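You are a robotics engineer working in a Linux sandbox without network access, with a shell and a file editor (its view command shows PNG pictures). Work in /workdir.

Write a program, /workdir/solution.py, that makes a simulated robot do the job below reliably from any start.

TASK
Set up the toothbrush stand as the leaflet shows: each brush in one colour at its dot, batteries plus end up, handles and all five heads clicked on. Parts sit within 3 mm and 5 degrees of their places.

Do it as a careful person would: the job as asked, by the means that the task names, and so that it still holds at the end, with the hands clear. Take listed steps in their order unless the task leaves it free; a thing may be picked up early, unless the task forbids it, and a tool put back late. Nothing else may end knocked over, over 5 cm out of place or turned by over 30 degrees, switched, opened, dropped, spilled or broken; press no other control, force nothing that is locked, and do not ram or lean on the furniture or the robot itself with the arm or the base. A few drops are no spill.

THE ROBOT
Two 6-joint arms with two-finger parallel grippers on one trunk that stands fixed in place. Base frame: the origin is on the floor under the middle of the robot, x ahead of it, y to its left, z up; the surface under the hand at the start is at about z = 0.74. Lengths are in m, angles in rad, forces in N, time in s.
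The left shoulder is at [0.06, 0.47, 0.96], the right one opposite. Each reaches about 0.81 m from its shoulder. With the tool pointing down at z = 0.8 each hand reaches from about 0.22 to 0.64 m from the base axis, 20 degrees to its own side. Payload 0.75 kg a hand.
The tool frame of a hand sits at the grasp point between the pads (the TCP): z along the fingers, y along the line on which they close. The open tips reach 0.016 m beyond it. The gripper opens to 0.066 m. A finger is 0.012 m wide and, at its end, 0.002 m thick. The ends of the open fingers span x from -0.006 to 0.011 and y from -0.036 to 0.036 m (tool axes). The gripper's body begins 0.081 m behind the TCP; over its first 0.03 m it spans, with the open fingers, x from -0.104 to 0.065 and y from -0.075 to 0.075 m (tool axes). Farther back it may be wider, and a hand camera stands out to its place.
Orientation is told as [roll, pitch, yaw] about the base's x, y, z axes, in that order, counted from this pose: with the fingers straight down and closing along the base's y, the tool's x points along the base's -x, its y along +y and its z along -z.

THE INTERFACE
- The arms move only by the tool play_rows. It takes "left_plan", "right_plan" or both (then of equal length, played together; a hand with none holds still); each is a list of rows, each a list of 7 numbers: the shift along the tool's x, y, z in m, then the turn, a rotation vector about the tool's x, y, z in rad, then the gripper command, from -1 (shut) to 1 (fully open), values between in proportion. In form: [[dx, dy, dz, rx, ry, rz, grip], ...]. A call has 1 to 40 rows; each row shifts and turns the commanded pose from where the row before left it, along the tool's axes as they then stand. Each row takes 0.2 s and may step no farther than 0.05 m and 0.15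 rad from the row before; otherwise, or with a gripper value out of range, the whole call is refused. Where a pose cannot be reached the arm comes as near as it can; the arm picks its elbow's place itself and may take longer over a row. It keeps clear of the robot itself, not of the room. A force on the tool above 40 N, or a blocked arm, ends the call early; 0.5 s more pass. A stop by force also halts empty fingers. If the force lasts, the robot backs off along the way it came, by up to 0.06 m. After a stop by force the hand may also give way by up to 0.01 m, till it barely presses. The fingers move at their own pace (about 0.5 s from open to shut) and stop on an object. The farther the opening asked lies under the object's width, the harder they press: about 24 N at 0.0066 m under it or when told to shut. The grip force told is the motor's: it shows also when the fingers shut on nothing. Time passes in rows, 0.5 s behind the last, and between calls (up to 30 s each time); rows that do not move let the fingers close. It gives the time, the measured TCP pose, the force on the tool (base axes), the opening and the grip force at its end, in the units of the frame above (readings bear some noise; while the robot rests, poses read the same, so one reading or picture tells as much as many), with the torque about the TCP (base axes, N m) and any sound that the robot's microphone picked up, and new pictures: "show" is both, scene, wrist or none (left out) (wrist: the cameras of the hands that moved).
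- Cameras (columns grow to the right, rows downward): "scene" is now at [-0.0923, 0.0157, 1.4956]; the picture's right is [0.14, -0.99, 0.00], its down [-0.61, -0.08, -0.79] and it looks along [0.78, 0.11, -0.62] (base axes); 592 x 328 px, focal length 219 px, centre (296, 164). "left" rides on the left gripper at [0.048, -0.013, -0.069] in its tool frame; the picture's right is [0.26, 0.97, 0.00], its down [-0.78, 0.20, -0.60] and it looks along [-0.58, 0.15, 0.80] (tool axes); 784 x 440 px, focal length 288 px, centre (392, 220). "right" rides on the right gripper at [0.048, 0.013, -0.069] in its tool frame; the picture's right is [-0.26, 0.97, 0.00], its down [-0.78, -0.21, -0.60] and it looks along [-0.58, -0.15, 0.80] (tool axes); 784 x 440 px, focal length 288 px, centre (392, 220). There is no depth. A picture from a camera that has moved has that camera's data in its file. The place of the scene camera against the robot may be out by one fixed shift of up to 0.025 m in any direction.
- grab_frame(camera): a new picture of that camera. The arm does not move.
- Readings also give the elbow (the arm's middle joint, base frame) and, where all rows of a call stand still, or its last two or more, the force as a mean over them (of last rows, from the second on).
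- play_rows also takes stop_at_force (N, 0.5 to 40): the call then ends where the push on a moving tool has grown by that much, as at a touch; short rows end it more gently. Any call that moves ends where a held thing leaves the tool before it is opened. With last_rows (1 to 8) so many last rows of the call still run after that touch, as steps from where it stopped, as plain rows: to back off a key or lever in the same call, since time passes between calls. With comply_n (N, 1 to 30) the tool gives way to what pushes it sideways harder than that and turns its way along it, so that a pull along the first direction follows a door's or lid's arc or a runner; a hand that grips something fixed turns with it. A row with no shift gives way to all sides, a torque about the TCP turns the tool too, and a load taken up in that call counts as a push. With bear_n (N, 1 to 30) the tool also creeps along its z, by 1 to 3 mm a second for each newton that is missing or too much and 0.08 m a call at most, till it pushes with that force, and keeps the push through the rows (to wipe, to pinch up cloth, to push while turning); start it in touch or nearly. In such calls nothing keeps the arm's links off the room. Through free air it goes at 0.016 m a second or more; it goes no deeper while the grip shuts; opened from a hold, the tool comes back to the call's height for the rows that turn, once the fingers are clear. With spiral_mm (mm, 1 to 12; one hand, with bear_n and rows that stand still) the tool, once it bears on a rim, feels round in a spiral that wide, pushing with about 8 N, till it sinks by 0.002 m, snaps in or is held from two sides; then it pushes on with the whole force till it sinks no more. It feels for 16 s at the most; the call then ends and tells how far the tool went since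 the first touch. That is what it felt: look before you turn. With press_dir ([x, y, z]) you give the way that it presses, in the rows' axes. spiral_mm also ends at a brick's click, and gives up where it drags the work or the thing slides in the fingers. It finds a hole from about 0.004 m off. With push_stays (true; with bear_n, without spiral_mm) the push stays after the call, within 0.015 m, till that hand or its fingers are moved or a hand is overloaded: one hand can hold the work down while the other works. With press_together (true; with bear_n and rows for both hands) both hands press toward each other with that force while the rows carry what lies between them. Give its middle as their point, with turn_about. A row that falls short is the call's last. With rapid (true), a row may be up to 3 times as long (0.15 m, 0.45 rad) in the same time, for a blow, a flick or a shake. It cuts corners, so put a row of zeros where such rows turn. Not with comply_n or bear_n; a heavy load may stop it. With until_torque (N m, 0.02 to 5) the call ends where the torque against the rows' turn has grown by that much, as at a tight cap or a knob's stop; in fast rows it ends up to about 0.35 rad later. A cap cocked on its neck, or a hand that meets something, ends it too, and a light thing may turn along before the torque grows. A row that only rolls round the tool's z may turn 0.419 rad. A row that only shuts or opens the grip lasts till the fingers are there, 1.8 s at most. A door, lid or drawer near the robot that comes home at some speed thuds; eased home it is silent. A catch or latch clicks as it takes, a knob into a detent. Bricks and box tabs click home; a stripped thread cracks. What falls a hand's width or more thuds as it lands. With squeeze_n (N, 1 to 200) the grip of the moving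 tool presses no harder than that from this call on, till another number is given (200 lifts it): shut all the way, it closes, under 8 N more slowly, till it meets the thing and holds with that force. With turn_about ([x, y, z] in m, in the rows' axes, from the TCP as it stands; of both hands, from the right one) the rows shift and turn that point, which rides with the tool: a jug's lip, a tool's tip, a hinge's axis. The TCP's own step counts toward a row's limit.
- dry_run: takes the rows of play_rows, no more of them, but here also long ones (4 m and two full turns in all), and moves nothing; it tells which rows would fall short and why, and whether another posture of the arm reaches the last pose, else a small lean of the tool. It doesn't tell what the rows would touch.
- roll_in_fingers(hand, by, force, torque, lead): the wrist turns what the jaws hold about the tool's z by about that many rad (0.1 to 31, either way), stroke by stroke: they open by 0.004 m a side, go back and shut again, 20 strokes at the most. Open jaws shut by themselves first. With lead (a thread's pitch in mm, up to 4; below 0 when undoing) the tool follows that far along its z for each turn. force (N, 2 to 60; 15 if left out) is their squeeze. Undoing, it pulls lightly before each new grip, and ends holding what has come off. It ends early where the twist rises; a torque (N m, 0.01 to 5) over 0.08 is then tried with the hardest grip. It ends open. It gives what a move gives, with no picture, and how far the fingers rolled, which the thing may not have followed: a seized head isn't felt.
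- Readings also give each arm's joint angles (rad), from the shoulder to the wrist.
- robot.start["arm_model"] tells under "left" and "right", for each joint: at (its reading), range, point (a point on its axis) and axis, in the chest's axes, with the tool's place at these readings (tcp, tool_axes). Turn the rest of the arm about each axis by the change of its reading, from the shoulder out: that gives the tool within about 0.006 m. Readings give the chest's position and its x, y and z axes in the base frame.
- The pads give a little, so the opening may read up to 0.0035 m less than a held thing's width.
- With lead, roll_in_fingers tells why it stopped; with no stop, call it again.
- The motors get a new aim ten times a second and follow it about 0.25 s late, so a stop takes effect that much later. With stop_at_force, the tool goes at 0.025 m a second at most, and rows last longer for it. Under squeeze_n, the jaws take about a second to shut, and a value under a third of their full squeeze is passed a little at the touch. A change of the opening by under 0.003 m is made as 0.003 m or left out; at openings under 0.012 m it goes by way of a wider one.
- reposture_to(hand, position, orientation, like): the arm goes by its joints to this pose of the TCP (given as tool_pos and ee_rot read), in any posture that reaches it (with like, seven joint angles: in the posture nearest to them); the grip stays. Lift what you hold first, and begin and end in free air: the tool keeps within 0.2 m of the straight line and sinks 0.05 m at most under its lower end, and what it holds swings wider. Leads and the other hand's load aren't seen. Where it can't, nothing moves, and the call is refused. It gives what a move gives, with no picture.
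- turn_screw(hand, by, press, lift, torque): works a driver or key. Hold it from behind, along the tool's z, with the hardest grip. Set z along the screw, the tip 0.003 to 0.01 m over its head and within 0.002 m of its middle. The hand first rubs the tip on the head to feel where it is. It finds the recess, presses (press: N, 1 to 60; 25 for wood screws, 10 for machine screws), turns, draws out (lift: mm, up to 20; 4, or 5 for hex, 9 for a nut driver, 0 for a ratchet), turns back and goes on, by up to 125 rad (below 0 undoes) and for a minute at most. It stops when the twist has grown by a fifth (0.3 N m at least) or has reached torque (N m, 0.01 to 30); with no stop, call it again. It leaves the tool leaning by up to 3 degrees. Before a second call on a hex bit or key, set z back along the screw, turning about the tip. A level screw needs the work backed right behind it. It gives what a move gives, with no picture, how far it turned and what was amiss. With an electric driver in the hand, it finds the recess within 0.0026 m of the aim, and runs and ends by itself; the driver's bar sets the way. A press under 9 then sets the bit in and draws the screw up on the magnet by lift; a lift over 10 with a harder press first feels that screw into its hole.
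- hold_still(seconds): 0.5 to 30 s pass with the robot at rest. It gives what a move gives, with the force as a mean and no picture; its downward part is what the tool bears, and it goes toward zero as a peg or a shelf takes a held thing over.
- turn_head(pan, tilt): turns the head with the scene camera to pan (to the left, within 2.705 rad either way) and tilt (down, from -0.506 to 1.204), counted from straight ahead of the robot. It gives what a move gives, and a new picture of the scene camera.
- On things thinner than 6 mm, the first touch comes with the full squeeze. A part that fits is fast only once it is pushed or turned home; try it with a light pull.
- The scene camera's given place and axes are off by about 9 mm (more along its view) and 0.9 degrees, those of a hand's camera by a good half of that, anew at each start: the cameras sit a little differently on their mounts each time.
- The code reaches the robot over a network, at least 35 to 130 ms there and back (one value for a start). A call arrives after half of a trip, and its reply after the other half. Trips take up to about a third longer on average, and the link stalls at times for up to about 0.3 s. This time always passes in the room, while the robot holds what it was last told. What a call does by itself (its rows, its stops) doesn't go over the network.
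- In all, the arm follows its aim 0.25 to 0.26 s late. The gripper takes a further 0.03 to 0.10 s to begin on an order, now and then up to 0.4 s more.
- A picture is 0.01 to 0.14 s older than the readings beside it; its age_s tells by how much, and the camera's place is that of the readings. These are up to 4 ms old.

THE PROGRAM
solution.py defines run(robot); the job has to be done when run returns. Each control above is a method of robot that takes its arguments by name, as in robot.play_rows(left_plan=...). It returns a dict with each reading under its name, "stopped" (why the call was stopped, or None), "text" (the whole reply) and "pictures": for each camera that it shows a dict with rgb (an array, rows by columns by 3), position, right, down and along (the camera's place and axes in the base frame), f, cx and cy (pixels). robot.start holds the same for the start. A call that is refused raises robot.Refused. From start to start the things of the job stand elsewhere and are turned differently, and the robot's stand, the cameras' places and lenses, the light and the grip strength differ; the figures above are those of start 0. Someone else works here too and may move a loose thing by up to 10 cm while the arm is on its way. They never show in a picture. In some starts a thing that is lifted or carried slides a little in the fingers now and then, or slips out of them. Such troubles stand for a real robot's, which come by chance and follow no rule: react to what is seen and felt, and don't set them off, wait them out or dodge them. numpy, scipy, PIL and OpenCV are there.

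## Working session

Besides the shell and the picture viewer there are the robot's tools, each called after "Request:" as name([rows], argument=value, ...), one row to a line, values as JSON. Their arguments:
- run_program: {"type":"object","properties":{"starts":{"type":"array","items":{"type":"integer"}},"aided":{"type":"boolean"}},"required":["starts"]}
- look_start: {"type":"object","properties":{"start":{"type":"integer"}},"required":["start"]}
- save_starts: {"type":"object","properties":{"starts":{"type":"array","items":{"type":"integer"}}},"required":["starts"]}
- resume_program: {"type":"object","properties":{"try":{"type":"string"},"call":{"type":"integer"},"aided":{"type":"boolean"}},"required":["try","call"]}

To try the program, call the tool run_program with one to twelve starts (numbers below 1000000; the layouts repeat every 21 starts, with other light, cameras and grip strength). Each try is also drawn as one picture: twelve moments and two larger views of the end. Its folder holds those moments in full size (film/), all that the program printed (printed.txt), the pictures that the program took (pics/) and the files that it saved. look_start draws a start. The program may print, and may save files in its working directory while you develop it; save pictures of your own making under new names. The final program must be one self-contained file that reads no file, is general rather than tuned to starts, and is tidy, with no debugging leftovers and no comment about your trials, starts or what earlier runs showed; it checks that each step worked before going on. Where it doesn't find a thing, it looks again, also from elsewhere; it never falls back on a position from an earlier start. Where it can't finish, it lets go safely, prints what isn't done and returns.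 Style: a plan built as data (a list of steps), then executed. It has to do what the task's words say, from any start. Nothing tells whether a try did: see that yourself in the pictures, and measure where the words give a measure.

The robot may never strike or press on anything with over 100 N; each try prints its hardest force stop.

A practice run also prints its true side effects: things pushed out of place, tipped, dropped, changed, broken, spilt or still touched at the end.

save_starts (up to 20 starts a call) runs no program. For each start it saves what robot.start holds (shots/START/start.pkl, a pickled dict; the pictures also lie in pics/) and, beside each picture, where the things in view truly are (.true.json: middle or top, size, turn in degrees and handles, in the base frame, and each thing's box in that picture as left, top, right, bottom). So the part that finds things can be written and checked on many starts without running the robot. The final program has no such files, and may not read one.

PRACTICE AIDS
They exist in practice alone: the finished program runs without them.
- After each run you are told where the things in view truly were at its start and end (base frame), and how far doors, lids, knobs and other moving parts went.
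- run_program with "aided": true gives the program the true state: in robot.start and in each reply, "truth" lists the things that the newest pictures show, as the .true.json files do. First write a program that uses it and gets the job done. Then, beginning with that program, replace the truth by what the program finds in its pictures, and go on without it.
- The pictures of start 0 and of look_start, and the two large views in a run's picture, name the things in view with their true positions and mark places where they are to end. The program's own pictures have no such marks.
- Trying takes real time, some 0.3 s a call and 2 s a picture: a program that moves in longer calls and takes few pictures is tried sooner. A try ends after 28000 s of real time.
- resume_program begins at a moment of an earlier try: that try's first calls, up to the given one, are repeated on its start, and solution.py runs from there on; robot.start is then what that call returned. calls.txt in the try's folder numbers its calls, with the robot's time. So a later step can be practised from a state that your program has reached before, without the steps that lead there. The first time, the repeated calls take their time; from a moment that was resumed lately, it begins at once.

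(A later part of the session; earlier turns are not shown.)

```bash
cd /workdir; cat src/20_shapes.py; cat src/30_arm.py; cat tools/x_log.py
```

```text
# ------------------------------------------------------------------ shapes

class Loft:
    """A solid given by rounded-rectangle sections along its z axis.

    A section is (z, radius, colour) or (z, (half x, half y, corner), colour),
    in mm; the colour is that of the surface from there to the next section.
    """

    def __init__(self, sections, place=np.eye(4), centres=((0, 0),)):
        self.place = place
        self.centres = np.pad(np.resize(centres, (len(sections), 2)) * MM,
                              ((1, 1), (0, 0)), "edge")
        self.flat = sections[0][0] == sections[-1][0]
        sections = [(sections[0][0], 0, sections[0][2]), *sections,
                    (sections[-1][0], 0, None)]
        self.z = np.array([s[0] for s in sections]) * MM
        self.size = np.array([np.ones(3) * s[1] for s in sections]) * MM
        self.colours = [s[2] for s in sections[:-1]]
        straight = self.size[:, :2] - self.size[:, 2:]
        angles, corners = [], []
        signs = np.array([(1, -1), (1, 1), (-1, 1), (-1, -1), (1, -1)])
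        for side in range(4):
            count = int(straight[:, 1 - side % 2].max() / (2 * MM))
            for share in (np.arange(count) + 0.5) / max(count, 1):
                angles.append(side * np.pi / 2)
                corners.append(signs[side] + share * (signs[side + 1] - signs[side]))
            for share in np.linspace(0, 1, 13)[:None if straight.any() else -1]:
                angles.append((side + share) * np.pi / 2)
                corners.append(signs[side + 1])
        out = np.c_[np.cos(angles), np.sin(angles)]
        rings = self.centres[:, None] + straight[:, None] * corners + self.size[:, None, 2:] * out
        self.rings = np.dstack([rings, self.z[:, None] + 0 * rings[..., 0]])
        self.along = np.c_[-out[:, 1], out[:, 0], 0 * out[:, 0]]
        self.rise = np.diff(self.rings, axis=0)
        self.normals = unit(np.cross(self.along, self.rise))

    def distance(self, points):
        """Distance to the solid (below zero inside), from points of its owner."""
        points = localise(self.place, points)
        z = self.z[1:-1] + 1e-7 * np.arange(len(self.z) - 2)
        half_x, half_y, corner, x, y = (np.interp(points[..., 2], z, column)
                                        for column in np.c_[self.size, self.centres][1:-1].T)
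        dx = np.abs(points[..., 0] - x) - half_x + corner
        dy = np.abs(points[..., 1] - y) - half_y + corner
        side = (np.hypot(np.maximum(dx, 0), np.maximum(dy, 0))
                + np.minimum(np.maximum(dx, dy), 0) - corner)
        end = np.maximum(z[0] - points[..., 2], points[..., 2] - z[-1])
        return (np.hypot(np.maximum(side, 0), np.maximum(end, 0))
                + np.minimum(np.maximum(side, end), 0))

    def outline(self, eye, spacing):
        """Edges seen from the eye, as (colour, points, tangents, inward)."""
        eye = localise(self.place, eye)
        facing = (self.normals * (eye - self.rings[:-1])).sum(-1)
        front = facing > 0
        edges = []
        for k, colour in enumerate(self.colours):
            if self.z[k + 1] - self.z[k] > 2 * MM:
                for i in np.flatnonzero(front[k] != np.roll(front[k], 1)):
                    share = facing[k, i] / (facing[k, i] - facing[k, i - 1])
                    foot, rise, normal = (a[k, i] + share * (a[k, i - 1] - a[k, i])
                                          for a in (self.rings, self.rise, self.normals))
                    count = max(1, int(length(rise) / spacing))
                    points = foot + (np.arange(count)[:, None] + 0.5) / count * rise
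                    edges.append((colour, points, rise + 0 * points, -normal + 0 * points))
            if k:
                ring = self.rings[k]
                run = np.cumsum(length(ring - np.roll(ring, 1, axis=0))) // spacing
                picked = run != np.roll(run, 1)
                below, above = self.colours[k - 1], colour
                convex = (self.rise[k] * self.normals[k - 1]).sum(-1) < -1e-6
                seam = front[k - 1] & front[k] & (below != above)
                lower = front[k - 1] & ~front[k] & convex
                upper = ~front[k - 1] & front[k] & (convex | self.flat)
                if above in PLAIN:
                    lower = lower | seam
                else:
                    upper = upper | seam
                edges.append((below, *(a[lower & picked] for a in
                                       (ring, self.along, -self.rise[k - 1]))))
                edges.append((above, *(a[upper & picked] for a in
                                       (ring, self.along, self.rise[k]))))
        rotation = self.place[:3, :3].T
        return [(colour, carry(self.place, points), along @ rotation, inward @ rotation)
                for colour, points, along, inward in edges if colour and len(points)]


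class Shape:
    """The lofts of one thing; flat ones are marks on its surface."""

    def __init__(self, *lofts):
        self.lofts = lofts
        self.solids = [loft for loft in lofts if not loft.flat]
        self.skin = np.vstack([carry(loft.place, loft.rings[1:-1].reshape(-1, 3))
                               for loft in self.solids])
        self.low, self.high = self.skin.min(0), self.skin.max(0)
        self.middle = (self.low + self.high) / 2
        self.radius = length(self.skin - self.middle).max()
        self.height = self.high[2]

    def distance(self, points):
        return np.min([loft.distance(points) for loft in self.solids], axis=0)


def mark(size, colour, x, y, z, rotation=np.eye(3)):
    return Loft([(0, size, colour)], frame(np.array([x, y, z]) * MM, rotation))


PLAIN = ("white", "steel", "black", "shade")
FRONT = turn(X * np.pi / 2)
COLOURS = ("blue", "pink", "green")
STAND_TOP = 27
SOCKET_X = {"tube": -157.5, "blue": -100, "pink": -45, "green": 10, "hood": 71.5, "cup": 146}
PEG_Y = 15
HANDLE_HOLES = [level(x * MM, 57.5 * MM, 6 * MM) for x in (-56, 0, 56)]
HEAD_PEGS = [level(x * MM, 28 * MM, 12 * MM) for x in (-80, -40, 0, 40, 80)]
RING_POSTS = [level(x * MM, -28 * MM, 20 * MM) for x in (-56, 0, 56)]

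STAND = Shape(
    Loft([(0, (190, 42.5, 14), "side"), (STAND_TOP, (190, 42.5, 14), "white")]),
    *[mark(5.25, colour, SOCKET_X[colour], -29, STAND_TOP) for colour in COLOURS])
HANDLE_BOARD = Shape(Loft([(0, (85, 87.5, 8), "shade"), (18, (85, 87.5, 8), "wood")]))
PEG_BOARD = Shape(Loft([(0, (100, 50, 4), "shade"), (12, (100, 50, 4), "wood")]))
LEAFLET = Shape(Loft([(0, (215, 5, 1), "white"), (280, (215, 25, 1), "white")],
                     centres=[(0, 3), (0, 100)]))
BATTERY = Shape(Loft([(0, 7.15, "black"), (36, 7.15, "red"), (49, 7.15, "steel")]))
HEAD = Shape(Loft([(0, 7.35, "white"), (12, 7.3, "white"), (25, 6.2, "white"), (42, 4.1, "white"),
                   (60, 3.45, "white")]),
             Loft([(-3, 4.2, "white"), (-0.95, 6.35, "white"), (3.1, 6.35, "white"),
                   (3.1, 5.7, "white"), (10.4, 5.7, "shade")], frame(Z * 65.8 * MM, FRONT)))
HOOD = Shape(Loft([(0, (19.8, 32.8, 9), "clear"), (83, (19.8, 32.8, 9), "clear"),
                   (84.7, (17.8, 30.8, 7), "clear")]))
TUBE = Shape(Loft([(0, 13, "white"), *((z, (x, y, y), "red") for z, x, y in (
    (21.6, 13, 13), (35, 13.2, 12.8), (50, 14.1, 11.5), (65, 15.5, 9.1), (80, 17, 6.6),
    (95, 18.7, 4.3), (110, 19.9, 2), (122, 21, 0.3)))]))
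CUP = Shape(Loft([(0, 25, "yellow"), (82, 28.75, "yellow")]))


def case_shape(colour):
    return Shape(Loft([(0, 13, colour), (36, 13, colour), (36, 10.25, colour),
                       (44, 10.25, colour)]))


def handle_shape(colour):
    return Shape(Loft([(0, 13.2, colour), (28, 13.2, "white"), (45, 13.2, "white"),
                       (82, 11.3, "white"), (82, 5.8, "white"), (89, 5.8, "white"),
                       (89, 3, "steel"), (108, 3, "steel")]),
                 mark((5.5, 7.5, 5.5), colour, 0, -13.6, 48, FRONT))


def ring_shape(colour):
    return Shape(Loft([(0, 10.8, colour), (8, 10.8, colour)]))


@dataclass(eq=False)
class Thing:
    """A thing on the map; one that rides on a board or the stand has a seat on it."""
    name: str
    kind: str
    shape: Shape
    colour: str
    pose: np.ndarray = None
    carrier: "Thing" = None
    seat: np.ndarray = None

    def at(self, pose):
        """The same thing in another pose."""
        return replace(self, pose=pose)

    @property
    def seated(self):
        return self.carrier is not None and self.carrier.kind == "stand"

    @property
    def upright(self):
        return self.pose[2, 2] > np.cos(12 * DEG)

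    @property
    def middle(self):
        return carry(self.pose, self.shape.middle)

    def distance(self, points):
        return self.shape.distance(localise(self.pose, points))


# -------------------------------------------------------------- kinematics

UPPER_ARM = np.array([0.05955, 0, 0.3])
FOREARM = 0.3
HAND_LENGTH = 0.1998
POINTING_DOWN = np.diag([-1.0, 1.0, -1.0])
JOINT_RANGE = np.array([[-2.1, -1.78, 0.37, -2.3, 0.12, -3.03], [2.1, 1.215, 2.98, 2.3, 2.18, 3.03]])
TRUNK_FRONT, TRUNK_TOP = 0.24, 0.95
JOINT_RESERVE = np.array([0.08, -0.02, 0.08, 0.08, 0.08, 0.08])


def tool_pose(position, azimuth, tilt):
    """The tool with level jaws, leaning by tilt so that it points out along azimuth."""
    return frame(position, turn(Z * azimuth) @ turn(Y * -tilt) @ POINTING_DOWN)


class Arm:
    """Joints: waist, shoulder, elbow, forearm roll, wrist pitch, wrist roll."""

    def __init__(self, side):
        self.sign = 1 if side == "left" else -1
        self.shoulder = np.array([0.06, 0.47 * self.sign, 0.96])
        self.sense = np.array([-1, 1, 1, -1, 1, -1]) if side == "left" else np.ones(6)
        self.offsets = np.zeros(6)

    def chain(self, joints):
        """The tool's pose, and a point and the axis of each joint."""
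        rotation, point, points, axes = np.eye(3), self.shoulder, [], []
        links = (0 * Z, UPPER_ARM, FOREARM * Z, 0 * Z, 0 * Z, HAND_LENGTH * Z)
        for angle, axis, link in zip(joints, (Z, Y, Y, Z, Y, Z), links):
            points.append(point)
            axes.append(rotation @ axis)
            rotation = rotation @ turn(axis * angle)
            point = point + rotation @ link
        return frame(point, rotation), np.array(points), np.array(axes)

    def tool(self, joints):
        return self.chain(joints)[0]

    def jacobian(self, joints):
        tool, points, axes = self.chain(joints)
        return np.vstack([np.cross(axes, tool[:3, 3] - points).T, axes.T])

    def joints(self, tools):
        """Elbow-up joint angles for one tool pose or many."""
        wrist = tools[..., :3, 3] - HAND_LENGTH * tools[..., :3, 2] - self.shoulder
        upper, lean = length(UPPER_ARM), np.arctan2(UPPER_ARM[0], UPPER_ARM[2])
        bend = np.arccos(np.clip((length(wrist) ** 2 - upper ** 2 - FOREARM ** 2)
                                 / (2 * upper * FOREARM), -1, 1))
        waist = np.arctan2(wrist[..., 1], wrist[..., 0])
        shoulder = (np.arctan2(length(wrist[..., :2]), wrist[..., 2]) - lean
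                    - np.arctan2(FOREARM * np.sin(bend), upper + FOREARM * np.cos(bend)))
        elbow = bend + lean
        forearm = Rotation.from_euler("ZY", np.stack([waist, shoulder + elbow], -1))
        rest = np.swapaxes(forearm.as_matrix(), -1, -2) @ tools[..., :3, :3]
        return np.stack([waist, shoulder, elbow,
                         np.arctan2(rest[..., 1, 2], rest[..., 0, 2]),
                         np.arccos(np.clip(rest[..., 2, 2], -1, 1)),
                         np.arctan2(rest[..., 2, 1], -rest[..., 2, 0])], -1)

    def leeway(self, tools):
        """How far these poses are from the joints' limits (rad) and from the trunk (dm)."""
        joints, (low, high) = self.joints(tools) - self.offsets, JOINT_RANGE
        palm = tools[..., :3, 3] - 0.08 * tools[..., :3, 2]
        trunk = 10 * np.maximum(palm[..., 0] - TRUNK_FRONT, palm[..., 2] - TRUNK_TOP)
        return np.minimum((np.minimum(joints - low, high - joints) - JOINT_RESERVE).min(-1), trunk)


# Finger sections in the tool frame, mm: z, lowest and highest x, and how far
# its inner and outer face lie beyond half the opening.
FINGER = np.array([(15.7, -1.3, 8.8, 0, 1.8), (8, -4, 10.3, 0.7, 5.2), (0, -6.8, 11.9, 1.5, 8.7),
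                   (-9, -10, 13.7, 2.3, 12.6), (-18, -13.1, 15.5, 3.2, 16.5),
                   (-32, -20, 19, 4.5, 22), (-44, -25, 26, 6, 25), (-56, -30, 32, 8, 27),
                   (-72, -22, 22, 9, 27)]) * MM
# Balls that fill the gripper's body, mm: xs, ys, zs, radius.
BODY = [((-16, 0, 16), np.linspace(-64, 64, 11), (-91,), 13),
        ((36, 52), (-16, 0, 16), (-84,), 14),
        ((-24, 0), (-16, 16), (-120,), 20),
        ((-50, -75), (-12, 12), (-128,), 16),
        ((-100,), (-12, 12), (-118,), 18),
        ((0,), (0,), (-155, -185, -210), 32)]
FULL_OPEN = 0.066


def finger_points(opening, side):
    """Corners of one finger's sections in the tool frame."""
    return np.array([(x, side * (opening / 2 + y), z) for z, *spans in FINGER
                     for x in spans[:2] for y in spans[2:]])


def fingertips(opening):
    """The straight-edged ends of both fingers as a shape in the tool frame."""
    ends, lofts = FINGER[[4, 0]] / MM, []
    for side in (-1, 1):
        lofts.append(Loft(
            [(z, ((high - low) / 2, (outer - inner) / 2, 0.1), "finger")
             for z, low, high, inner, outer in ends],
            centres=[((low + high) / 2, side * (opening / MM + inner + outer) / 2)
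                     for z, low, high, inner, outer in ends]))
        lofts[-1].colours[0] = None
    return Shape(*lofts)


def gripper_balls(opening):
    """Rows of (x, y, z, radius) that stand for the gripper."""
    balls = [(x, side * (opening / 2 + y), z, 0) for z, low, high, inner, outer in FINGER
             for x in np.linspace(low, high, 2 + int((high - low) / 0.014))
             for y in np.linspace(inner, outer, 2 + int((outer - inner) / 0.014))
             for side in (-1, 1)]
    balls += [np.array([*centre, radius]) * MM for *spans, radius in BODY
              for centre in itertools.product(*spans)]
    return np.array(balls)

import pickle as _pk, time as _tm, builtins as _b, traceback as _tb
_LOG=open('trace.txt','w');SUM=[]
def print(*a,**k):
    _b.print(*a,**k,file=_LOG,flush=True);w=str(a[0]).strip() if a else ''
    if w in('AGAIN','DOUBT','NOT HOME','TWIST'):SUM.append(w[0].lower())
    if w in('Not done:','END','CAPPED'):_b.print(*a)
def TROUBLE(t):
    print('TROUBLE',repr(t),len(REC[0].calls));SUM.append(f'<{str(t)[4:44]}>')
    if not isinstance(t,Trouble):print(_tb.format_exc())
class Recorder:
    def __init__(s,robot):
        s._r=robot;s.start=robot.start;s.Refused=robot.Refused;s.calls=[];REC.append(s);s.shot=None
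    def __getattr__(s,name):
        def call(**k):
            if len(s.calls)>CAP:raise KeyboardInterrupt
            r=getattr(s._r,name)(**k);q=dict(r,pictures={c:{a:b for a,b in p.items() if a!='rgb'} for c,p in (r.get('pictures') or {}).items()});s.calls.append((name,k,q));s.shot=len(s.calls)-1;return r
        return call
    def save(s,extra=None): _pk.dump((s.start,s.calls,(extra,NOTES)),open('log.pkl','wb'))

NOTES=[];CAP=2200
def NOTE(tag,thing,view,found,step):
    print(f'  [{REC[0].shot}]{tag} {thing.name} m{found.match:.2f}/{found.merit(thing):.2f} n{found.count}',(step[:3]*1e3).round(1),(step[3:]/DEG).round(1))
    NOTES.append((tag,thing.name,REC[0].shot,view.pose,view.tool,view.opening,view.hand.white.copy(),found.pose))
REC=[]
def told(r,name):
    return [(t['centre'],t['yaw'],t['tilt']) for t in r.get('truth') or [] if name(t['name'])]
def TRUTH(hand,part,stand):
    T=REC[0].calls[REC[0].shot][2].get('truth') or []
    st=[t for t in T if 'stand' in t['name']]
    if not st:return
    S=level(*st[0]['centre'][:2],TABLE,st[0]['yaw']*DEG);want=localise(stand.pose,part.middle)
    c=[t for t in T if part.kind in t['name'] and 'board' not in t['name'] and (part.kind!='battery' or t['name']=='battery')]
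    if not c:return
    t=min(c,key=lambda t:length(localise(S,np.array(t['centre']))-want))
    print('TRUE',t['name'],((localise(S,np.array(t['centre']))-want)*1e3).round(1),'yaw',wrap(t['yaw']-st[0]['yaw'],360),'tilt',t['tilt'],'stand',st[0]['centre'][:2],st[0]['yaw'])
def CLOCK():
    t=[c[2].get('t') for c in REC[0].calls[-5:] if c[2].get('t')]
    return f'call {len(REC[0].calls)} t{t[-1] if t else 0:.0f} cpu{_tm.process_time():.0f}'
def SAVE(job,step):
    print('MARK',PLAN.index(step),len(REC[0].calls));SUM.append(f' {PLAN.index(step)}')
_Job=Job
class Job(_Job):
    def run(s):
        try:super().run()
        finally:s.place.robot.save([(t.name,t.pose) for t in s.place.things()])
_run=run
def run(robot):
    np.set_printoptions(precision=2,suppress=True,linewidth=190)
    try:_run(Recorder(robot))
    except KeyboardInterrupt:print('CAPPED')
    import re
    print('END',CLOCK(),re.sub(r' \d+(?= |$)','',''.join(SUM)))
```

```bash
cd /workdir; for s in 42 44 46 48 50 51 53 54 55 57 58 59; do echo == $s; grep -E "^STEP (head|hood|tube|cup)" runs/029_start$s/trace.txt | cut -c1-110 | awk '{printf "%s ", $2; for(i=5;i<=NF;i++) if ($i ~ /^call/) {printf "@%s | ", $(i+1); break} else printf "%s", $i}' | cut -c1-700; echo; done
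```

```text
== 42
head [('right',0.7,32,13)]@764 | head [('right',0.2,24,13)]@824 | head [('right',0.2,16,13)]@875 | head [('right',0.4,16,13)]@933 | head [('right',0.6,16,13)]@1018 | hood [('right',0.9,48,40)]@1065 | tube [('right',0.9,24,26),('left',1.0,24,26)]@1113 | tube [('left',0.8,32,26)]@1149 | cup [('right',0.0,16,56)]@1247 | 

== 44
head [('left',0.8,24,10)]@800 | head [('left',0.2,16,13)]@1131 | head [('right',1.0,32,13)]@1144 | head [('right',1.0,32,13)]@1375 | head [('right',1.0,32,13)]@1633 | head [('right',1.0,32,13)]@1884 | head [('right',0.2,24,13)]@2172 | 

== 46
head [('left',0.8,8,10)]@717 | head [('left',0.3,8,13)]@762 | head [('left',0.8,16,13)]@812 | head [('right',1.7,24,10)]@864 | head [('right',1.7,24,10)]@871 | head [('right',1.7,24,10)]@876 | head [('right',1.7,24,10)]@881 | head [('right',1.7,24,10)]@886 | head [('right',1.7,24,10)]@891 | head [('right',0.1,24,13),('left',0.6,32,13)]@892 | head [('left',0.6,32,13)]@920 | hood [('right',0.9,40,40)]@972 | tube [('right',0.1,24,10),('right',2.0,48,26)]@1016 | tube [('right',2.1,48,26)]@1047 | cup [('right',2.5,40,56),('left',0.1,24,56)]@1124 | cup [('left',0.1,24,56)]@1151 | 

== 48
head [('right',0.2,16,13)]@716 | head [('right',0.2,16,13)]@764 | head [('right',0.2,16,13)]@811 | head [('right',0.4,16,13)]@859 | head [('right',0.6,16,13)]@907 | hood [('right',1.1,24,40)]@963 | tube [('right',0.6,16,26),('right',0.9,32,26)]@1009 | tube [('right',0.9,32,26)]@1045 | cup [('right',0.7,32,56)]@1093 | 

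== 50
head [('right',0.3,16,13)]@687 | head [('right',0.6,16,13)]@733 | head [('right',1.1,24,10)]@783 | head [('right',0.0,16,13),('left',0.7,24,10)]@829 | head [('right',0.0,16,13),('left',0.7,24,10)]@848 | head [('left',0.7,24,10)]@875 | head [('right',2.4,32,10)]@926 | hood [('right',0.9,48,40)]@984 | tube [('right',0.2,32,10),('right',1.1,8,10)]@1025 | tube [('right',1.0,8,10)]@1056 | cup [('left',0.5,24,56)]@1105 | cup [('left',0.3,24,56)]@1331 | cup [('left',0.3,24,56)]@1611 | cup [('left',0.3,24,56)]@1894 | cup [('left',0.3,24,56)]@2136 | 

== 51
head [('right',2.7,40,10)]@845 | head [('right',1.1,24,10)]@895 | head [('right',0.2,24,13)]@927 | head [('right',0.2,24,13)]@972 | head [('right',0.6,32,13)]@1021 | head [('right',0.6,24,13)]@1073 | hood [('right',1.0,40,40)]@1125 | tube [('left',0.7,32,10),('left',1.1,32,26)]@1251 | tube [('left',1.1,32,26)]@1286 | 

== 53
head [('right',2.2,40,13)]@691 | head [('right',0.2,24,13)]@739 | head [('right',0.2,16,13)]@787 | head [('right',0.4,16,13)]@831 | head [('right',0.6,16,13)]@883 | hood [('right',1.0,24,40)]@932 | tube [('right',0.4,32,10),('left',0.3,32,10)]@973 | tube [('left',0.3,32,10)]@1005 | cup [('left',4.4,48,56)]@1059 | 

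== 54
head [('right',0.2,16,13)]@789 | head [('right',0.2,16,13)]@838 | head [('right',0.2,16,13)]@887 | head [('right',0.4,16,13)]@933 | head [('right',0.3,24,13)]@982 | hood [('right',0.9,48,40)]@1037 | tube [('right',1.5,40,26),('right',1.2,32,26)]@1108 | tube [('right',1.2,32,26)]@1141 | cup [('right',5.3,56,56),('right',0.0,16,56)]@1225 | cup [('right',0.0,16,56)]@1254 | 

== 55
head [('right',1.0,24,10)]@682 | head [('right',0.9,24,10)]@732 | head [('right',0.2,24,13)]@792 | head [('right',0.4,24,13)]@802 | head [('right',0.9,24,10)]@853 | head [('right',0.7,24,10),('left',0.8,8,13)]@897 | head [('left',0.8,8,13)]@925 | hood [('right',1.1,48,40)]@976 | hood [('right',0.1,8,40),('right',1.1,48,40)]@1025 | hood [('right',1.1,48,40)]@1060 | hood [('right',1.2,48,40)]@1205 | tube [('right',0.8,0,10)]@1251 | cup [('left',0.1,24,56)]@1304 | 

== 57
head [('right',0.7,24,13)]@737 | head [('right',1.0,24,10)]@785 | head [('right',1.0,24,10)]@806 | head [('right',0.9,24,10)]@853 | head [('right',1.9,32,10)]@906 | head [('right',1.9,32,10)]@914 | head [('right',1.9,32,10)]@919 | head [('right',1.9,32,10)]@924 | head [('right',1.9,32,10)]@929 | head [('right',1.9,32,10)]@934 | head [('right',0.0,16,13),('left',0.1,24,13)]@935 | head [('left',0.1,24,13)]@961 | hood [('right',0.9,48,40)]@1193 | tube [('right',0.8,32,26),('right',1.0,24,26)]@1233 | cup [('left',0.1,24,56)]@1274 | cup [('left',0.0,16,56)]@1332 | cup [('left',0.0,16,56)]@1345 | 

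== 58
head [('right',1.4,24,8)]@888 | head [('right',0.5,24,13)]@919 | head [('right',0.2,16,13)]@1075 | hood [('right',3.1,40,56),('right',0.8,24,40)]@1091 | hood [('right',0.9,48,40)]@1118 | tube [('right',1.2,32,10)]@1157 | tube [('right',4.3,48,26),('left',1.2,40,26)]@1213 | tube [('left',1.0,32,26),('left',1.0,32,26)]@1245 | tube [('left',1.0,32,26)]@1283 | tube [('left',1.0,32,26)]@1346 | cup [('right',0.7,32,56)]@1406 | 

== 59
head [('right',0.2,8,13)]@645 | head [('right',0.9,24,10)]@687 | head [('right',0.7,24,10)]@735 | head [('right',2.1,32,10),('left',0.1,16,13)]@776 | head [('left',0.1,16,13)]@804 | head [('right',1.8,32,10)]@861 | hood [('right',4.4,48,56),('left',0.9,48,40)]@911 | hood [('left',0.9,48,40)]@938 | tube [('right',0.7,0,10)]@983 | cup [('right',0.8,24,56),('left',0.6,24,56)]@1050 | cup [('left',0.6,32,56)]@1082 | 
```

```bash
cd /workdir; cat src/65_eyes.py
```

```text
# ---------------------------------------------------------- finding things

ROUND = ("case", "battery", "ring", "cup")
SLIM = ("battery", "handle", "head")
RESTING = doubt((6, 6, 2), (0.4, 0.4, 12))
# Height of the patch of colour by which a part is first noticed.
PATCH_HEIGHT = {"battery": 35 * MM, "handle": 12 * MM, "tube": 68 * MM, "head": 30 * MM}
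AROUND = np.array([X, Y, -X, -Y]) * 7 * MM


def patch_of(part):
    return Z * PATCH_HEIGHT.get(part.kind, part.shape.middle[2])


def resting_poses(part, fallen):
    """Poses about the origin in which a part can rest: upright, or else fallen over."""
    if not fallen:
        yaws = [0] if part.kind in ROUND else range(0, 360 if part.kind != "hood" else 180, 30)
        return [level(0, 0, 0, yaw * DEG) for yaw in yaws]
    rolls = {"hood": (0, 90), "head": (90, 180, 270), "handle": (0, 90, 180, 270)}
    poses, skin = [], part.shape.skin - part.shape.middle
    for roll in rolls.get(part.kind, (0,)):
        leans = [turn(X * pitch * DEG) @ turn(Z * roll * DEG) for pitch in range(80, 101)]
        lean = max(leans, key=lambda rotation: (skin @ rotation[2]).min())
        poses += [frame(rotation=turn(Z * yaw * DEG) @ lean) for yaw in range(0, 360, 20)]
    poses.append(frame(rotation=turn(X * np.pi)))
    return [shifted(pose, -Z * (part.shape.skin @ pose[2, :3]).min()) for pose in poses]


class Eyes:
    """Keeps the workplace's map true to the pictures."""

    def __init__(self, place):
        self.place = place
        self.calibration = Calibration(place.hands)

    def first_glance(self):
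        """Places stand and leaflet roughly, from the head's camera."""
        place = self.place
        picture = place.robot.turn_head(pan=0.0, tilt=0.8)["pictures"]["scene"]
        axes = np.array([picture["right"], picture["down"], picture["along"]]).T
        view = View(picture, frame(picture["position"], Rotation.from_matrix(axes).as_matrix()),
                    np.ones(3) * WHITE)
        ground = Ground((0.1, 0.9), (-0.55, 0.6), 0.008)
        white = ground.evidence([view], "white", TABLE + 0.02)
        _, x, y, yaw = ground.best_place([(white, slab_pattern(STAND, 0.035))],
                                         np.arange(0, 180, 4) * DEG, 0.24)
        place.stand.pose = level(x, y, TABLE, yaw)
        self.find_leaflet([view])

    def find_leaflet(self, views):
        def foot_line(points):
            across, back = np.abs(points[..., 0]), points[..., 1]
            return ((across < 0.21) * (np.abs(back - 0.07) < 0.07) * 1.0
                    - (across < 0.21) * (np.abs(back + 0.02) < 0.02) * 2.0
                    - (np.abs(across - 0.27) < 0.04) * (np.abs(back) < 0.03))

        ground = Ground((0.45, 1.15), (-0.7, 0.8), 0.008)
        white = ground.evidence(views, "white", TABLE)
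        white[self.place.stand.distance(ground.at(TABLE)) < 0.035] = -1
        _, x, y, yaw = ground.best_place([(white, foot_line)], np.arange(-135, -44, 3) * DEG, 0.32)
        self.place.leaflet.pose = level(x, y, TABLE, yaw)

    def spot_stand(self, view, shift, swing, flips=(0,)):
        """Fits the stand in a view, within about a shift and a swing of where it was."""
        stand, top = self.place.stand, TABLE + STAND_TOP * MM
        ground = Ground(*(stand.pose[:2, 3:] + np.array([-1, 1]) * (shift + 0.22)), 0.004)
        layers = [(ground.evidence([view], "white", top), slab_pattern(STAND))] * 3
        layers += [(np.maximum(ground.evidence([view], colour, top), 0),
                    spot_pattern(SOCKET_X[colour] * MM, -29 * MM, 6 * MM)) for colour in COLOURS]
        yaws = yaw_of(stand.pose) + np.arange(-swing, swing + DEG, 3 * DEG)
        fits = []
        for flip in flips:
            _, x, y, yaw = ground.best_place(layers, yaws + flip, 0.22)
            fits += [fit(stand.at(level(x, y, TABLE, yaw)), [view], doubt(20, 4), reach,
                         self.place.things(stand)) for reach in (12, 24)]
        fits = [found for found in fits if found.match > 0.6 and found.agreeing(COLOURS) > 0.6]
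        return max(fits, key=lambda found: found.match, default=None)

    @staticmethod
    def balance(view, pose):
        """Takes the stand's top for the camera's white."""
        points = carry(pose, np.array([(x, y, STAND_TOP) for x in range(-180, 181, 3)
                                       for y in range(-39, 40, 3)]) * MM)
        rgb = sample(view.raw, view.pixels(points[view.shows(points)])).astype(float)
        lit = rgb[(rgb.max(1) < CLIPPED) & (rgb.min(1) > 0.45 * np.median(rgb))]
        if len(lit) > 60:
            tint = np.median(lit / lit.mean(1, keepdims=True), axis=0)
            brightness = np.percentile((rgb / tint).max(1), 70)
            view.hand.white += 0.5 * (tint * brightness - view.hand.white)

    def calibrate(self):
        """Looks at the stand from many postures of both arms; gives the views."""
        place, calibration, views = self.place, self.calibration, []
        for hand in place.hands:
            tools = place.viewpoints(hand, place.stand.middle, (0.23, 0.28, 0.33))
            tools = list(calibration.telling(hand, tools, place.stand.middle, 10))
            while tools:
                nearest = np.abs(hand.arm.joints(np.array(tools)) - hand.joints).max(1).argmin()
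                views.append(place.look_from(hand, tools.pop(nearest)))
                found = self.spot_stand(views[-1], 0.05, 12 * DEG, (0, np.pi))
                if found:
                    if not calibration.places:
                        calibration.new_place(found.pose)
                    calibration.add(views[-1], found)
                    self.balance(views[-1], found.pose)
                    place.stand.pose = calibration.place
            calibration.note_fingers(hand, [view for view in views if view.hand is hand])
        if len(calibration.sightings) < 6:
            raise Trouble("the stand was not found")
        for reach in (14, 7, 4):
            calibration.solve()
            place.stand.pose, calibration.sightings = calibration.place, []
            views = [view.hand.view(view.picture, view.reading, view.opening) for view in views]
            for view in views:
                found = fit(place.stand, [view], doubt(reach / 2, reach / 12), reach)
                if found.match > 0.6:
                    calibration.note(view, found)
        calibration.solve()
        place.stand.pose = calibration.place
        return [view.hand.view(view.picture, view.reading, view.opening) for view in views]

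    def views_of(self, thing, views, count=3):
        """The views that show a thing best."""
        others = self.place.things(thing)
        near = [view for view in views if view.shows(thing.middle[None])[0]]

        def cost(view):
            end_on = angle_between(view.eye - thing.middle, thing.pose[:3, 2]) < 20 * DEG
            return length(view.eye - thing.middle) * (1 + (end_on and thing.kind in SLIM))

        return sorted(sorted(near, key=cost)[:2 * count], key=lambda view: cost(view)
                      / (0.05 + Outline(view, thing, others).share))[:count]

    def confirm(self, thing, views, prior=RESTING):
        """Fits a thing to its best views; gives how well they bear it out, and its pose."""
        near, things = self.views_of(thing, views), self.place.things()
        if not near:
            return 0, thing.pose
        pose = fit(thing, near, prior, 8, things).pose
        fits = [fit(thing.at(pose), [view], doubt(2.5, 1), 5, things) for view in near]
        merits = [found.merit(thing) for found in fits]
        counts = np.array([found.count for found in fits])
        return merits @ counts / (counts.sum() + 10), pose

    def table(self, cell, around=None, radius=0.17):
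        """A map of what the hands can reach, or of the part of it around a point."""
        ground = Ground((0.18, 0.85), (-0.72, 0.8), cell)
        ground.open = np.min([length(ground.xy - hand.arm.shoulder[:2])
                              for hand in self.place.hands], axis=0) < 0.82
        if around is not None:
            ground.open &= length(ground.xy - around[:2]) < radius
        if self.place.leaflet.pose is not None:
            across, back, _ = localise(self.place.leaflet.pose, ground.at(TABLE)).transpose(2, 0, 1)
            ground.open &= (back < 0.01) | (np.abs(across) > 0.2)
        return ground

    def chart_table(self, views):
        """Notes the rectangle of the table's top."""
        ground = Ground((0.1, 0.7), (-0.9, 0.95), 0.01)
        top = ground.evidence(views, "table", TABLE) > 0.3
        top = cv2.morphologyEx(top.astype(np.uint8), cv2.MORPH_OPEN, disc(2))
        _, labels, stats, _ = cv2.connectedComponentsWithStats(
            cv2.morphologyEx(top, cv2.MORPH_CLOSE, disc(3)))
        top = labels == 1 + stats[1:, 4].argmax()
        self.table_top = cv2.convexHull(ground.xy[top].astype(np.float32))

    def on_table(self, ground):
        return np.array([[cv2.pointPolygonTest(self.table_top, point, True) > 0.05
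                          for point in row] for row in ground.xy.tolist()])

    def refind_stand(self):
        """Finds the stand after it was slid, with both cameras."""
        place, calibration, fresh = self.place, self.calibration, True
        for hand in sorted(place.hands, key=lambda hand: hand.parked):
            tools = place.viewpoints(hand, place.stand.middle, (0.22, 0.27))
            for tool in calibration.telling(hand, tools, place.stand.middle, 2):
                view = place.look_from(hand, tool)
                found = self.spot_stand(view, 0.05, (30 if fresh else 6) * DEG)
                if found:
                    if fresh:
                        calibration.new_place(found.pose)
                    calibration.add(view, found)
                    place.put(place.stand, calibration.place)
                    fresh = False
        if fresh:
            raise Trouble("the stand was not found")

    def finds(self, thing, where):
        """Looks for a thing that is not where it was: nearby first, then everywhere."""
        thing.carrier = thing.seat = None
        self.place.put(thing, None)
        return self.survey([], [thing], where) or self.survey([], [thing])

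    def search(self, thing, where):
        if thing is self.place.stand:
            self.refind_stand()
        elif not self.finds(thing, where):
            raise DeadEnd(f"the {thing.name} was not found")

    def find_board(self, board, seats, views, around):
        """Finds a board by its wood and its filled seats, and the coloured parts in those."""
        place, ground = self.place, self.table(0.004, around, 0.26)
        wood = ground.evidence(views, "wood", TABLE + board.shape.height) * ground.open
        for other in place.things(board):
            wood[other.distance(ground.at(TABLE + 0.01)) < 0] = -1
        parts = [part for part in place.parts if part.carrier is board]
        fresh = [part for part in parts if part.seat is None]

        def spots(points):
            away = np.min([length(points[..., :2] - seat[:2, 3]) for seat in seats], axis=0)
            return (away < 0.028) * 0.25 - (away < 0.012) * 1.25

        layers = [(wood, slab_pattern(board.shape))] * 2 + [(wood, spots)] * bool(fresh)
        score, x, y, yaw = ground.best_place(layers, np.arange(0, 360, 3) * DEG, 0.15)
        if score < 0.3:
            return

        def sign(part, pose):
            return evidence(views, part.colour, carry(pose, patch_of(part) + AROUND)).sum()

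        def signs(pose):
            return sum(max(sign(part, pose @ seat) for seat in
                           (seats if part in fresh else [part.seat])) for part in parts)

        pose = max((level(x, y, TABLE, yaw + quarter * np.pi / 2) for quarter in
                    range(0, 4, 1 if board is place.handle_board else 2)), key=signs)
        place.put(board, self.confirm(board.at(pose), views, doubt((3, 3, 1), (0.2, 0.2, 2)))[1])
        for part in fresh:
            seat = max(seats, key=lambda seat: sign(part, board.pose @ seat))
            part.merit = self.confirm(part.at(board.pose @ seat), views,
                                      doubt((4, 4, 1), (0.2, 0.2, 2)))[0]
            if part.merit > 0.25:
                part.seat, part.pose = seat, board.pose @ seat

    def floor(self, points):
        """Height of the table, or of a board or the stand, under points."""
        heights = np.full(points.shape[:-1], TABLE)
        for thing in self.place.things():
            if thing.kind in ("board", "stand"):
                heights[thing.distance(points * [1, 1, 0] + Z * (TABLE + MM)) < 0] += thing.shape.height
        return heights

    def hunches(self, colour, height, views, around):
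        """Unexplained points, at a height over the floor, that show a colour from all sides."""
        ground = self.table(0.004, around)
        points = ground.at(self.floor(ground.at(TABLE)) + height)
        signs = np.full(ground.open.shape, -1, np.float32)
        views = [copy.copy(view) for view in views]
        for view in views:
            known = np.zeros_like(view.free)
            for thing in self.place.things():
                if thing.colour == colour and thing.kind != "stand":
                    view.hull(carry(thing.pose, thing.shape.skin), known)
            view.free = view.free & (1 - cv2.dilate(known, disc(4)))
        signs[ground.open] = evidence(views, colour, points[ground.open])
        likely = signs > -0.6
        for thing in self.place.things():
            signs[likely] -= 2 * (thing.distance(points[likely]) < 0.005)
        signs = cv2.GaussianBlur(np.maximum(signs, -1), (0, 0), 1)
        for _ in range(4):
            peak = np.unravel_index(signs.argmax(), signs.shape)
            if signs[peak] < -0.5:
                return
            away = length(points - points[peak])
            weights = np.maximum(signs - signs[peak] + 0.3, 0) * (away < 0.04)
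            yield np.tensordot(weights, points, 2) / weights.sum()
            signs[away < 0.025] = -1

    def find_part(self, part, views, around=None):
        """Looks for a part, upright or fallen, wherever its colour shows."""
        best, things = (0.33 if part.kind == "battery" else 0.42, None), self.place.things()
        for fallen in (False, True):
            poses = resting_poses(part, fallen)
            prior = doubt((8, 8, 2), (3, 3, 15)) if fallen else RESTING
            for point in self.hunches(part.colour, carry(poses[0], patch_of(part))[2], views, around):
                guesses = [part.at(shifted(pose, (point - carry(pose, patch_of(part))) * [1, 1, 0]
                                           + Z * self.floor(point))) for pose in poses]
                near = self.views_of(guesses[0], views, 2)
                fits = [fit(guess, near, prior, 8, things) for guess in guesses if near]
                for rough in sorted(fits, key=lambda found: -found.match)[:3]:
                    merit, pose = self.confirm(part.at(rough.pose), views, prior)
                    merit -= 0.12 * (1 - pose[2, 2])
                    if merit > best[0] and all(thing.distance(part.at(pose).middle) > 0
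                                               for thing in things):
                        best = (merit, pose)
                if best[0] > 0.62:
                    break
            if best[0] > 0.62:
                break
        part.merit, part.pose = best
        if part.pose is not None:
            part.carrier = None
        if part.kind == "tube" and part.pose is not None:
            self.read_tube(part, views)

    def read_tube(self, tube, views):
        """Turns the tube's pose so that its print lies on the front."""
        print_area = np.array([(x, -9, z) for x in range(-6, 7) for z in range(52, 72)]) * MM
        sides = []
        for pose in (tube.pose, tube.pose @ level(0, 0, 0, np.pi)):
            points, inks = carry(pose, print_area), []
            for view in views:
                if (angle_between(view.eye - tube.middle, -pose[:3, 1]) < 65 * DEG
                        and length(view.eye - tube.middle) < 0.45 and view.shows(points).all()
                        and not hidden(points[::37], view.eye, self.place.things(tube)).any()):
                    rgb = view.colours(view.pixels(points))
                    inks.append(np.std(rgb[:, 1] / (rgb[:, 0] + 0.02)))
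            sides.append((np.median(inks) if inks else 0.045, pose))
        tube.inks = [side[0] for side in sides]
        tube.pose = max(sides, key=lambda side: side[0])[1]

    def interpret(self, views, wanted, around, last_round):
        """Finds what it can of the wanted things."""
        place = self.place
        for board, seats in ((place.handle_board, HANDLE_HOLES), (place.peg_board, RING_POSTS)):
            if any(thing.pose is None and board in (thing, thing.carrier) for thing in wanted):
                self.find_board(board, seats, views, around)
        for part in wanted:
            if part.pose is None and part in place.parts and (last_round or not part.carrier):
                self.find_part(part, views, around)

    def survey(self, views, wanted, around=None):
        """Looks over the table, more closely each round, till the wanted things are found."""
        place, views = self.place, list(views)
        grid = Ground((0.27, 0.82), (-0.66, 0.76), 0.03).xy.reshape(-1, 2)
        cells = np.c_[grid, np.full(len(grid), TABLE + 0.03)]
        cells = cells[np.min([length(grid - hand.arm.shoulder[:2]) for hand in place.hands], 0) < 0.8]
        if around is not None:
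            cells = cells[length(cells[:, :2] - around[:2]) < 0.16]
        spots = cells[np.all(np.round(cells[:, :2] / 0.03) % (4 if around is None else 2) == 0, 1)]

        def seen(view, limit):
            return (view.shows(cells) & (length(cells - view.eye) < limit)
                    & ~hidden(cells, view.eye, place.things()))

        for limit, times in ((0.42, 1), (0.36, 2), (0.30, 3)):
            options = []
            for hand in place.hands:
                probe = copy.copy(hand.open_view)
                for spot in spots:
                    for tool in place.viewpoints(hand, spot, [limit - 0.1], swings=(-50, 0, 50)):
                        probe.pose = tool @ hand.mount
                        options.append((hand, tool, seen(probe, limit)))
            count = sum(seen(view, limit).astype(int) for view in views) + np.zeros(len(cells))
            chosen = []
            while options:
                gains = [(shown & (count < times)).sum() for _, _, shown in options]
                if max(gains) < 4:
                    break
                chosen.append(options.pop(int(np.argmax(gains))))
                count += chosen[-1][2]
            for hand, tool, _ in sorted(chosen, key=lambda o: (o[0].parked, o[0].side, o[1][1, 3])):
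                views.append(place.look_from(hand, tool))
            if around is None:
                self.find_leaflet(views)
                self.chart_table(views)
            self.interpret(views[::-1], wanted, around, times == 3)
            if all(thing.pose is not None for thing in wanted):
                return True
        return False
```

```bash
cd /workdir; awk '/^MARK 12/{f=1} f' runs/029_start44/trace.txt | head -120 | cut -c1-330
```

```text
MARK 12 800
STEP head blue head [('left', 0.8, 24, 10)] call 800 t1623 cpu182
  [804]board peg board m0.74/0.76 n437 [ 0.8 -0.8 -1. ] [0.  0.  0.4]
  [804]pre head m0.83/0.84 n109 [-0.7  0.9  0.8] [-0.   0.3  0. ]
  [808]pre head m0.60/0.61 n170 [ 0.  -0.  -0.3] [-0.1  0.1  0. ]
 at [-0.49  0.08  0.75]
 grip [ 0.5  0.2 -0.   3.  -4.   1.5] 10.4 25.9
 lift [0.4, -0.2, -2.9] [-0.65  0.23 -7.74]
  [812]held head m0.35/0.35 n103 [-0.7 -2.2  2.2] [-0.4  3.   0.2]
  [812]slip head m0.77/0.77 n103 [-0.8 -3.1 -2.6] [  1.8 -17.   -0.8]
  [816]held head m0.56/0.56 n104 [ 0.  -0.1  0.2] [ 0.2 -0.  -0. ]
  [816]stand stand m0.99/0.99 n104 [-0.4 -0.4  0.2] [-0.  0. -0.]
  [816]base blue handle m0.52/0.58 n131 [ 0.1 -0.4 -0.1] [-0.2  0.1 -0. ]
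 miss [  0.08   0.09 -30.69] [ 0.   0.  -0.2]
 spotter [  36.65 -189.68   51.76] 1.0
  [819]held head m0.64/0.64 n105 [-0.1  0.   0. ] [-0.  -0.1 -0. ]
  [819]stand stand m1.00/1.00 n104 [ 0.  -1.2  2. ] [ 0.  0. -0.]
  [819]base blue handle m0.49/0.56 n129 [ 0.1 -0.4 -0.1] [-0.4  0.  -0. ]
  [820]stand stand m1.00/0.92 n5 [0.2 0.2 0.4] [ 0. -0.  0.]
  [820]base blue handle m0.80/0.62 n44 [-0.1 -0.5 -0. ] [ 0.3 -0.1 -0. ]
  [820]side head m0.34/0.34 n29 [-0.3 -1.3 -3.3] [ 0.5 -0.2 -0. ]
 miss [  0.31  -0.43 -28.89] [-0.  -0.1 -0.3]
  [825]held head m0.63/0.63 n112 [ 0.1 -0.  -0.1] [ 0.1  0.  -0. ]
  [825]stand stand m1.00/1.00 n101 [-0.5 -0.3  0.3] [-0.  0. -0.]
  [825]base blue handle m0.49/0.55 n128 [ 0.  -0.5 -0.1] [-0.2  0.1 -0. ]
  [826]stand stand m1.00/0.84 n2 [-0.3 -0.3 -0.4] [-0.  0.  0.]
  [826]base blue handle m0.81/0.63 n42 [-1.1 -0.4  0.1] [ 0.2 -0.2  0. ]
  [826]side head m0.44/0.44 n29 [-0.4 -1.3 -3.3] [ 0.4 -0.2  0. ]
 miss [ -0.33   1.49 -18.5 ] [-0.2  0.4  0.1]
  [830]held head m0.61/0.61 n101 [-0.4 -0.2 -1.9] [ 0.1 -1.  -0.1]
  [830]stand stand m1.00/1.00 n99 [-0.5 -0.1  0.4] [-0.  0. -0.]
  [830]base blue handle m0.48/0.56 n128 [ 0.1 -0.5 -0. ] [-0.1  0.2 -0. ]
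  [831]stand stand m1.00/0.89 n4 [-0.8  0.  -0. ] [ 0. -0.  0.]
  [831]base blue handle m0.85/0.66 n42 [-0.9 -0.6  0. ] [ 0.3 -0.2 -0. ]
  [831]side head m0.51/0.51 n29 [-0.2 -0.9 -2.1] [ 0.3 -0.2  0. ]
 miss [  0.71   0.39 -21.06] [ 0.6 -0.4  0.2]
   18:19.2(1) [-0.4 -0.4]   14:16.6(1) [ 0.4 -1.2]   13:15.8(3) [ 0.4 -1.2]
  [835]held head m0.61/0.61 n97 [ 0.7 -0.3 -2.5] [-0.1 -0.6 -0. ]
  [835]stand stand m1.00/1.00 n103 [-0.1 -0.2  0.2] [-0.  0. -0.]
  [835]base blue handle m0.51/0.59 n126 [ 0.1 -0.5 -0.1] [-0.1  0.2 -0. ]
  [836]stand stand m1.00/0.89 n4 [-0.7  0.2  0.2] [ 0. -0.  0.]
  [836]base blue handle m0.81/0.62 n39 [-1.1 -0.5  0.1] [ 0.2 -0.2  0. ]
  [836]side head m0.56/0.56 n29 [-0.4 -1.2 -2.8] [ 0.3 -0.3  0. ]
 miss [ -0.34   1.45 -15.63] [0.2 0.4 0. ]
 ENTRY head [-0.3  1.4] -2.4
   0N:14.7(-0) [ 0.  -1.5] -0.1    2N:11.9(7) [ 0.5 -2.1] 0.0    2N:11.8(11) [ 0.1 -1.7] 0.0    4N:11.7(9) [-0.8 -1. ] 0.0    6N:11.6(13) [-0.5 -1.3] 0.0    8N:11.5(15) [ 0.2 -1.7] 0.1    12N:11.4(23) [-0.1 -2.1] 0.1    16N:11.2(25) [-0.8 -2.4] -0.0    20N:11.2(32) [-0.9 -2.7] -0.0    24N:8.6(31) [-3.7 -2.6] -0.2    24N:8.4(32) 

  [852]held head m0.40/0.40 n111 [ 0.2  1.9 -2. ] [ 0.3 -0.7 -0.1]
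  [852]slip head m0.45/0.44 n111 [ 0.4  2.  -3.5] [-0.6 -1.5  0. ]
  [852]slip head m0.45/0.46 n105 [-0.2  2.1 -1.2] [ 5.3 -2.8 47.6]
  [852]stand stand m0.96/0.95 n98 [-0.1 -0.4  0.1] [-0.  0. -0.]
  [852]base blue handle m0.43/0.49 n139 [ 0.6 -2.5  0. ] [-0.6 -0.2 -0. ]
  [853]stand stand m1.00/0.95 n6 [-1.1  0.7  0.9] [ 0. -0.  0.]
  [853]base blue handle m0.54/0.42 n30 [-0.5 -0.4  0.1] [ 0.1 -0.  -0. ]
  [853]side head m0.44/0.44 n30 [-0.5 -1.2 -2.7] [ 0.2 -0.4  0. ]
 miss [-0.83  5.94 -4.47] [ 0.5 -0.1  0.2]
AGAIN
  [856]held head m0.39/0.39 n114 [ 0.2  0.2 -4.7] [-0.9 -2.3  0. ]
  [856]slip head m0.46/0.46 n106 [ 0.2 -0.1 -8.2] [ -2.4  -3.6 -12. ]
  [856]slip head m0.27/0.27 n156 [ 23.6  -2.7 -19.3] [ 1.7 39.2 -1.4]
  [856]stand stand m0.90/0.90 n109 [-0.3 -0.2  0.1] [-0.   0.  -0.1]
  [856]base blue handle m0.09/0.10 n137 [0.3 0.1 0. ] [0.4 0.6 0. ]
  [857]stand stand m1.00/0.95 n6 [-1.2  0.6  0.8] [ 0. -0.  0.]
  [857]base blue handle m0.15/0.12 n44 [ 0.5 -0.1 -0.1] [ 0.1  0.5 -0. ]
  [857]side head m0.20/0.20 n32 [-0.4 -1.2 -2.5] [ 0.2 -0.3  0. ]
 miss [ -3.24  10.17 -33.81] [5.  1.1 0.1]
  [861]held head m0.29/0.28 n114 [-0.6  0.1 -0.1] [0.1 1.1 0. ]
  [861]slip head m0.27/0.27 n121 [  4.1  -3.7 -13.4] [  0.8  -7.6 -12.2]
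  [861]slip head m0.27/0.28 n171 [ 21.1   2.2 -20.2] [-1.5 43.5  0.7]
  [861]stand stand m0.91/0.89 n102 [-0.2  0.   0.5] [-0.  0.  0.]
  [861]base blue handle m0.07/0.09 n134 [-0.3  0.4  0. ] [ 0.1 -0.2  0. ]
  [862]stand stand m1.00/0.95 n6 [-1.1  0.5  0.7] [ 0. -0.  0.]
  [862]base blue handle m0.15/0.11 n44 [ 0.6 -0.  -0.1] [0.  0.5 0. ]
  [862]side head m0.25/0.25 n27 [0.4 1.6 4.1] [-0.1  0.1  0. ]
 miss [ -2.11   2.43 -23.92] [-0.9  0.1  0.2]
  [864]held head m0.29/0.29 n117 [ 0.9 -0.3 -0.7] [ 0.1  0.1 -0. ]
  [864]slip head m0.38/0.39 n142 [  5.4  -3.  -13.2] [-1.2 -9.7 -0.1]
  [864]slip head m0.25/0.25 n159 [ 15.3  -2.6 -10.9] [ 2.6 30.8 -1.2]
  [864]stand stand m0.93/0.92 n101 [ 0.1 -0.4  0.2] [-0.  0.  0.]
  [864]base blue handle m0.07/0.08 n126 [ 0.  -0.1 -0. ] [ 0.3  0.2 -0. ]
  [865]stand stand m1.00/0.95 n6 [-1.1  0.5  0.7] [ 0. -0.  0.]
  [865]base blue handle m0.14/0.11 n44 [ 0.6 -0.1 -0.1] [0.  0.5 0. ]
  [865]side head m0.31/0.31 n26 [0.4 1.7 4.1] [-0.2  0.1  0. ]
 miss [  1.05  -1.42 -24.98] [0.2 0.4 0.1]
  [869]held head m0.32/0.31 n115 [0.1 0.2 1.8] [-0.1  0.7  0. ]
  [869]stand stand m0.91/0.89 n103 [-0.2 -0.1  0.2] [-0.  0.  0.]
  [869]base blue handle m0.09/0.11 n133 [-0.4  0.   0. ] [-0.1 -0.3  0. ]
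  [870]stand stand m1.00/0.95 n6 [-1.1  0.5  0.7] [ 0. -0.  0.]
  [870]base blue handle m0.14/0.11 n44 [ 0.6 -0.1 -0.1] [0.1 0.5 0. ]
  [870]side head m0.18/0.18 n31 [-0.2 -0.7 -1.8] [ 0.1 -0.  -0. ]
 miss [ -1.85   1.77 -21.17] [-0.7 -0.1 -0.1]
  [875]held head m0.31/0.30 n117 [-0.2 -0.4 -0.1] [ 0.3 -0.8 -0.1]
  [875]stand stand m0.92/0.91 n102 [-0.  -0.   0.5] [-0.  0. -0.]
  [875]base blue handle m0.10/0.12 n131 [ 0.7 -0.1  0. ] [0.1 0.2 0. ]
  [876]stand stand m1.00/0.95 n6 [-1.   0.5  0.7] [ 0. -0.  0.]
  [876]base blue handle m0.15/0.11 n44 [ 0.5 -0.  -0.1] [ 0.   0.5 -0. ]
  [876]side head m0.19/0.19 n31 [-0.2 -0.9 -2.2] [ 0.2 -0.2  0. ]
 miss [  3.35   0.1  -23.19] [ 0.8 -0.   0.1]
   18:20.0(-1) [ 1.1 -1.7]   14:15.3(2) [ 0.3 -0.8]   13:13.6(1) [ 0.2 -0.7]
  [880]held head m0.25/0.23 n115 [-0.9  0.3  0.3] [0.3 1.1 0. ]
  [880]slip head m0.27/0.28 n110 [-2.   0.3 -2.2] [ -2.5 -11.4  -0. ]
  [880]slip head m0.29/0.29 n167 [ 20.    3.1 -18.1] [-2.1 43.9  1. ]
  [880]stand stand m0.92/0.91 n100 [-0.3  0.   0.2] [-0.  0. -0.]
  [880]base blue handle m0.08/0.10 n126 [-0.3 -0.1 -0. ] [-0.1 -0.   0. ]
  [881]stand stand m1.00/0.95 n6 [-0.9  0.5  0.7] [ 0. -0.  0.]
  [881]base blue handle m0.10/0.08 n37 [ 0.5  0.1 -0. ] [-0.1  0.4  0. ]
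  [881]side head m0.21/0.21 n28 [-0.   0.2  0.7] [-0.1 -0.1  0. ]
 miss [ -1.96   0.82 -13.97] [-0.4 -0.  -0.2]
 ENTRY head [-2.   0.8] -4.1
   2N:11.4(1) [-0.1 -0.5] 0.1    2N:11.3(1) [-0.6 -0.3] 0.1    4N:11.2(1) [-0.7  0.3] 0.2    6N:10.3(14) [-0.8 -0.5] 0.1    8N:9.6(15) [-0.5 -2.5] -0.0    12N:9.0(20) [-0.9 -2.5] -0.0    16N:8.5(24) [-1.7 -3.4] -0.2    20N:5.3(16) [-3.6 -3.6] -0.3    20N:-33.3(1) [-8.7  5.5] -0.0 
  [892]held head m0.25/0.25 n84 [-2.7  0.3  3.4] [0.5 2.1 0. ]
  [892]slip head m0.27/0.28 n97 [-1.7  0.3 -7.8] [ 0.6 -1.4 -0.1]
  [892]slip head m0.25/0.24 n153 [ 21.2  -1.7 -50.4] [ 2.9 95.7 -3.2]
  [892]stand stand m0.92/0.91 n86 [-0.1 -0.4 -0.1] [-0.   0.1  0.1]
  [892]base blue handle m0.10/0.09 n127 [-0.2  0.3 -0.1] [-0.2 -0.4  0. ]
  [893]stand stand m1.00/0.89 n4 [-0.8  0.4  0.5] [ 0. -0.  0.]
  [893]base blue handle m0.08/0.06 n34 [ 0.6  0.1 -0. ] [-0.1  0.5 -0. ]
  [893]side head m0.18/0.18 n10 [-0.2 -0.4 -0.4] [-0.2  0.1  0. ]
 miss [10.48 -7.87 32.56] [-3.6 -3.2  0.2]
AGAIN
```

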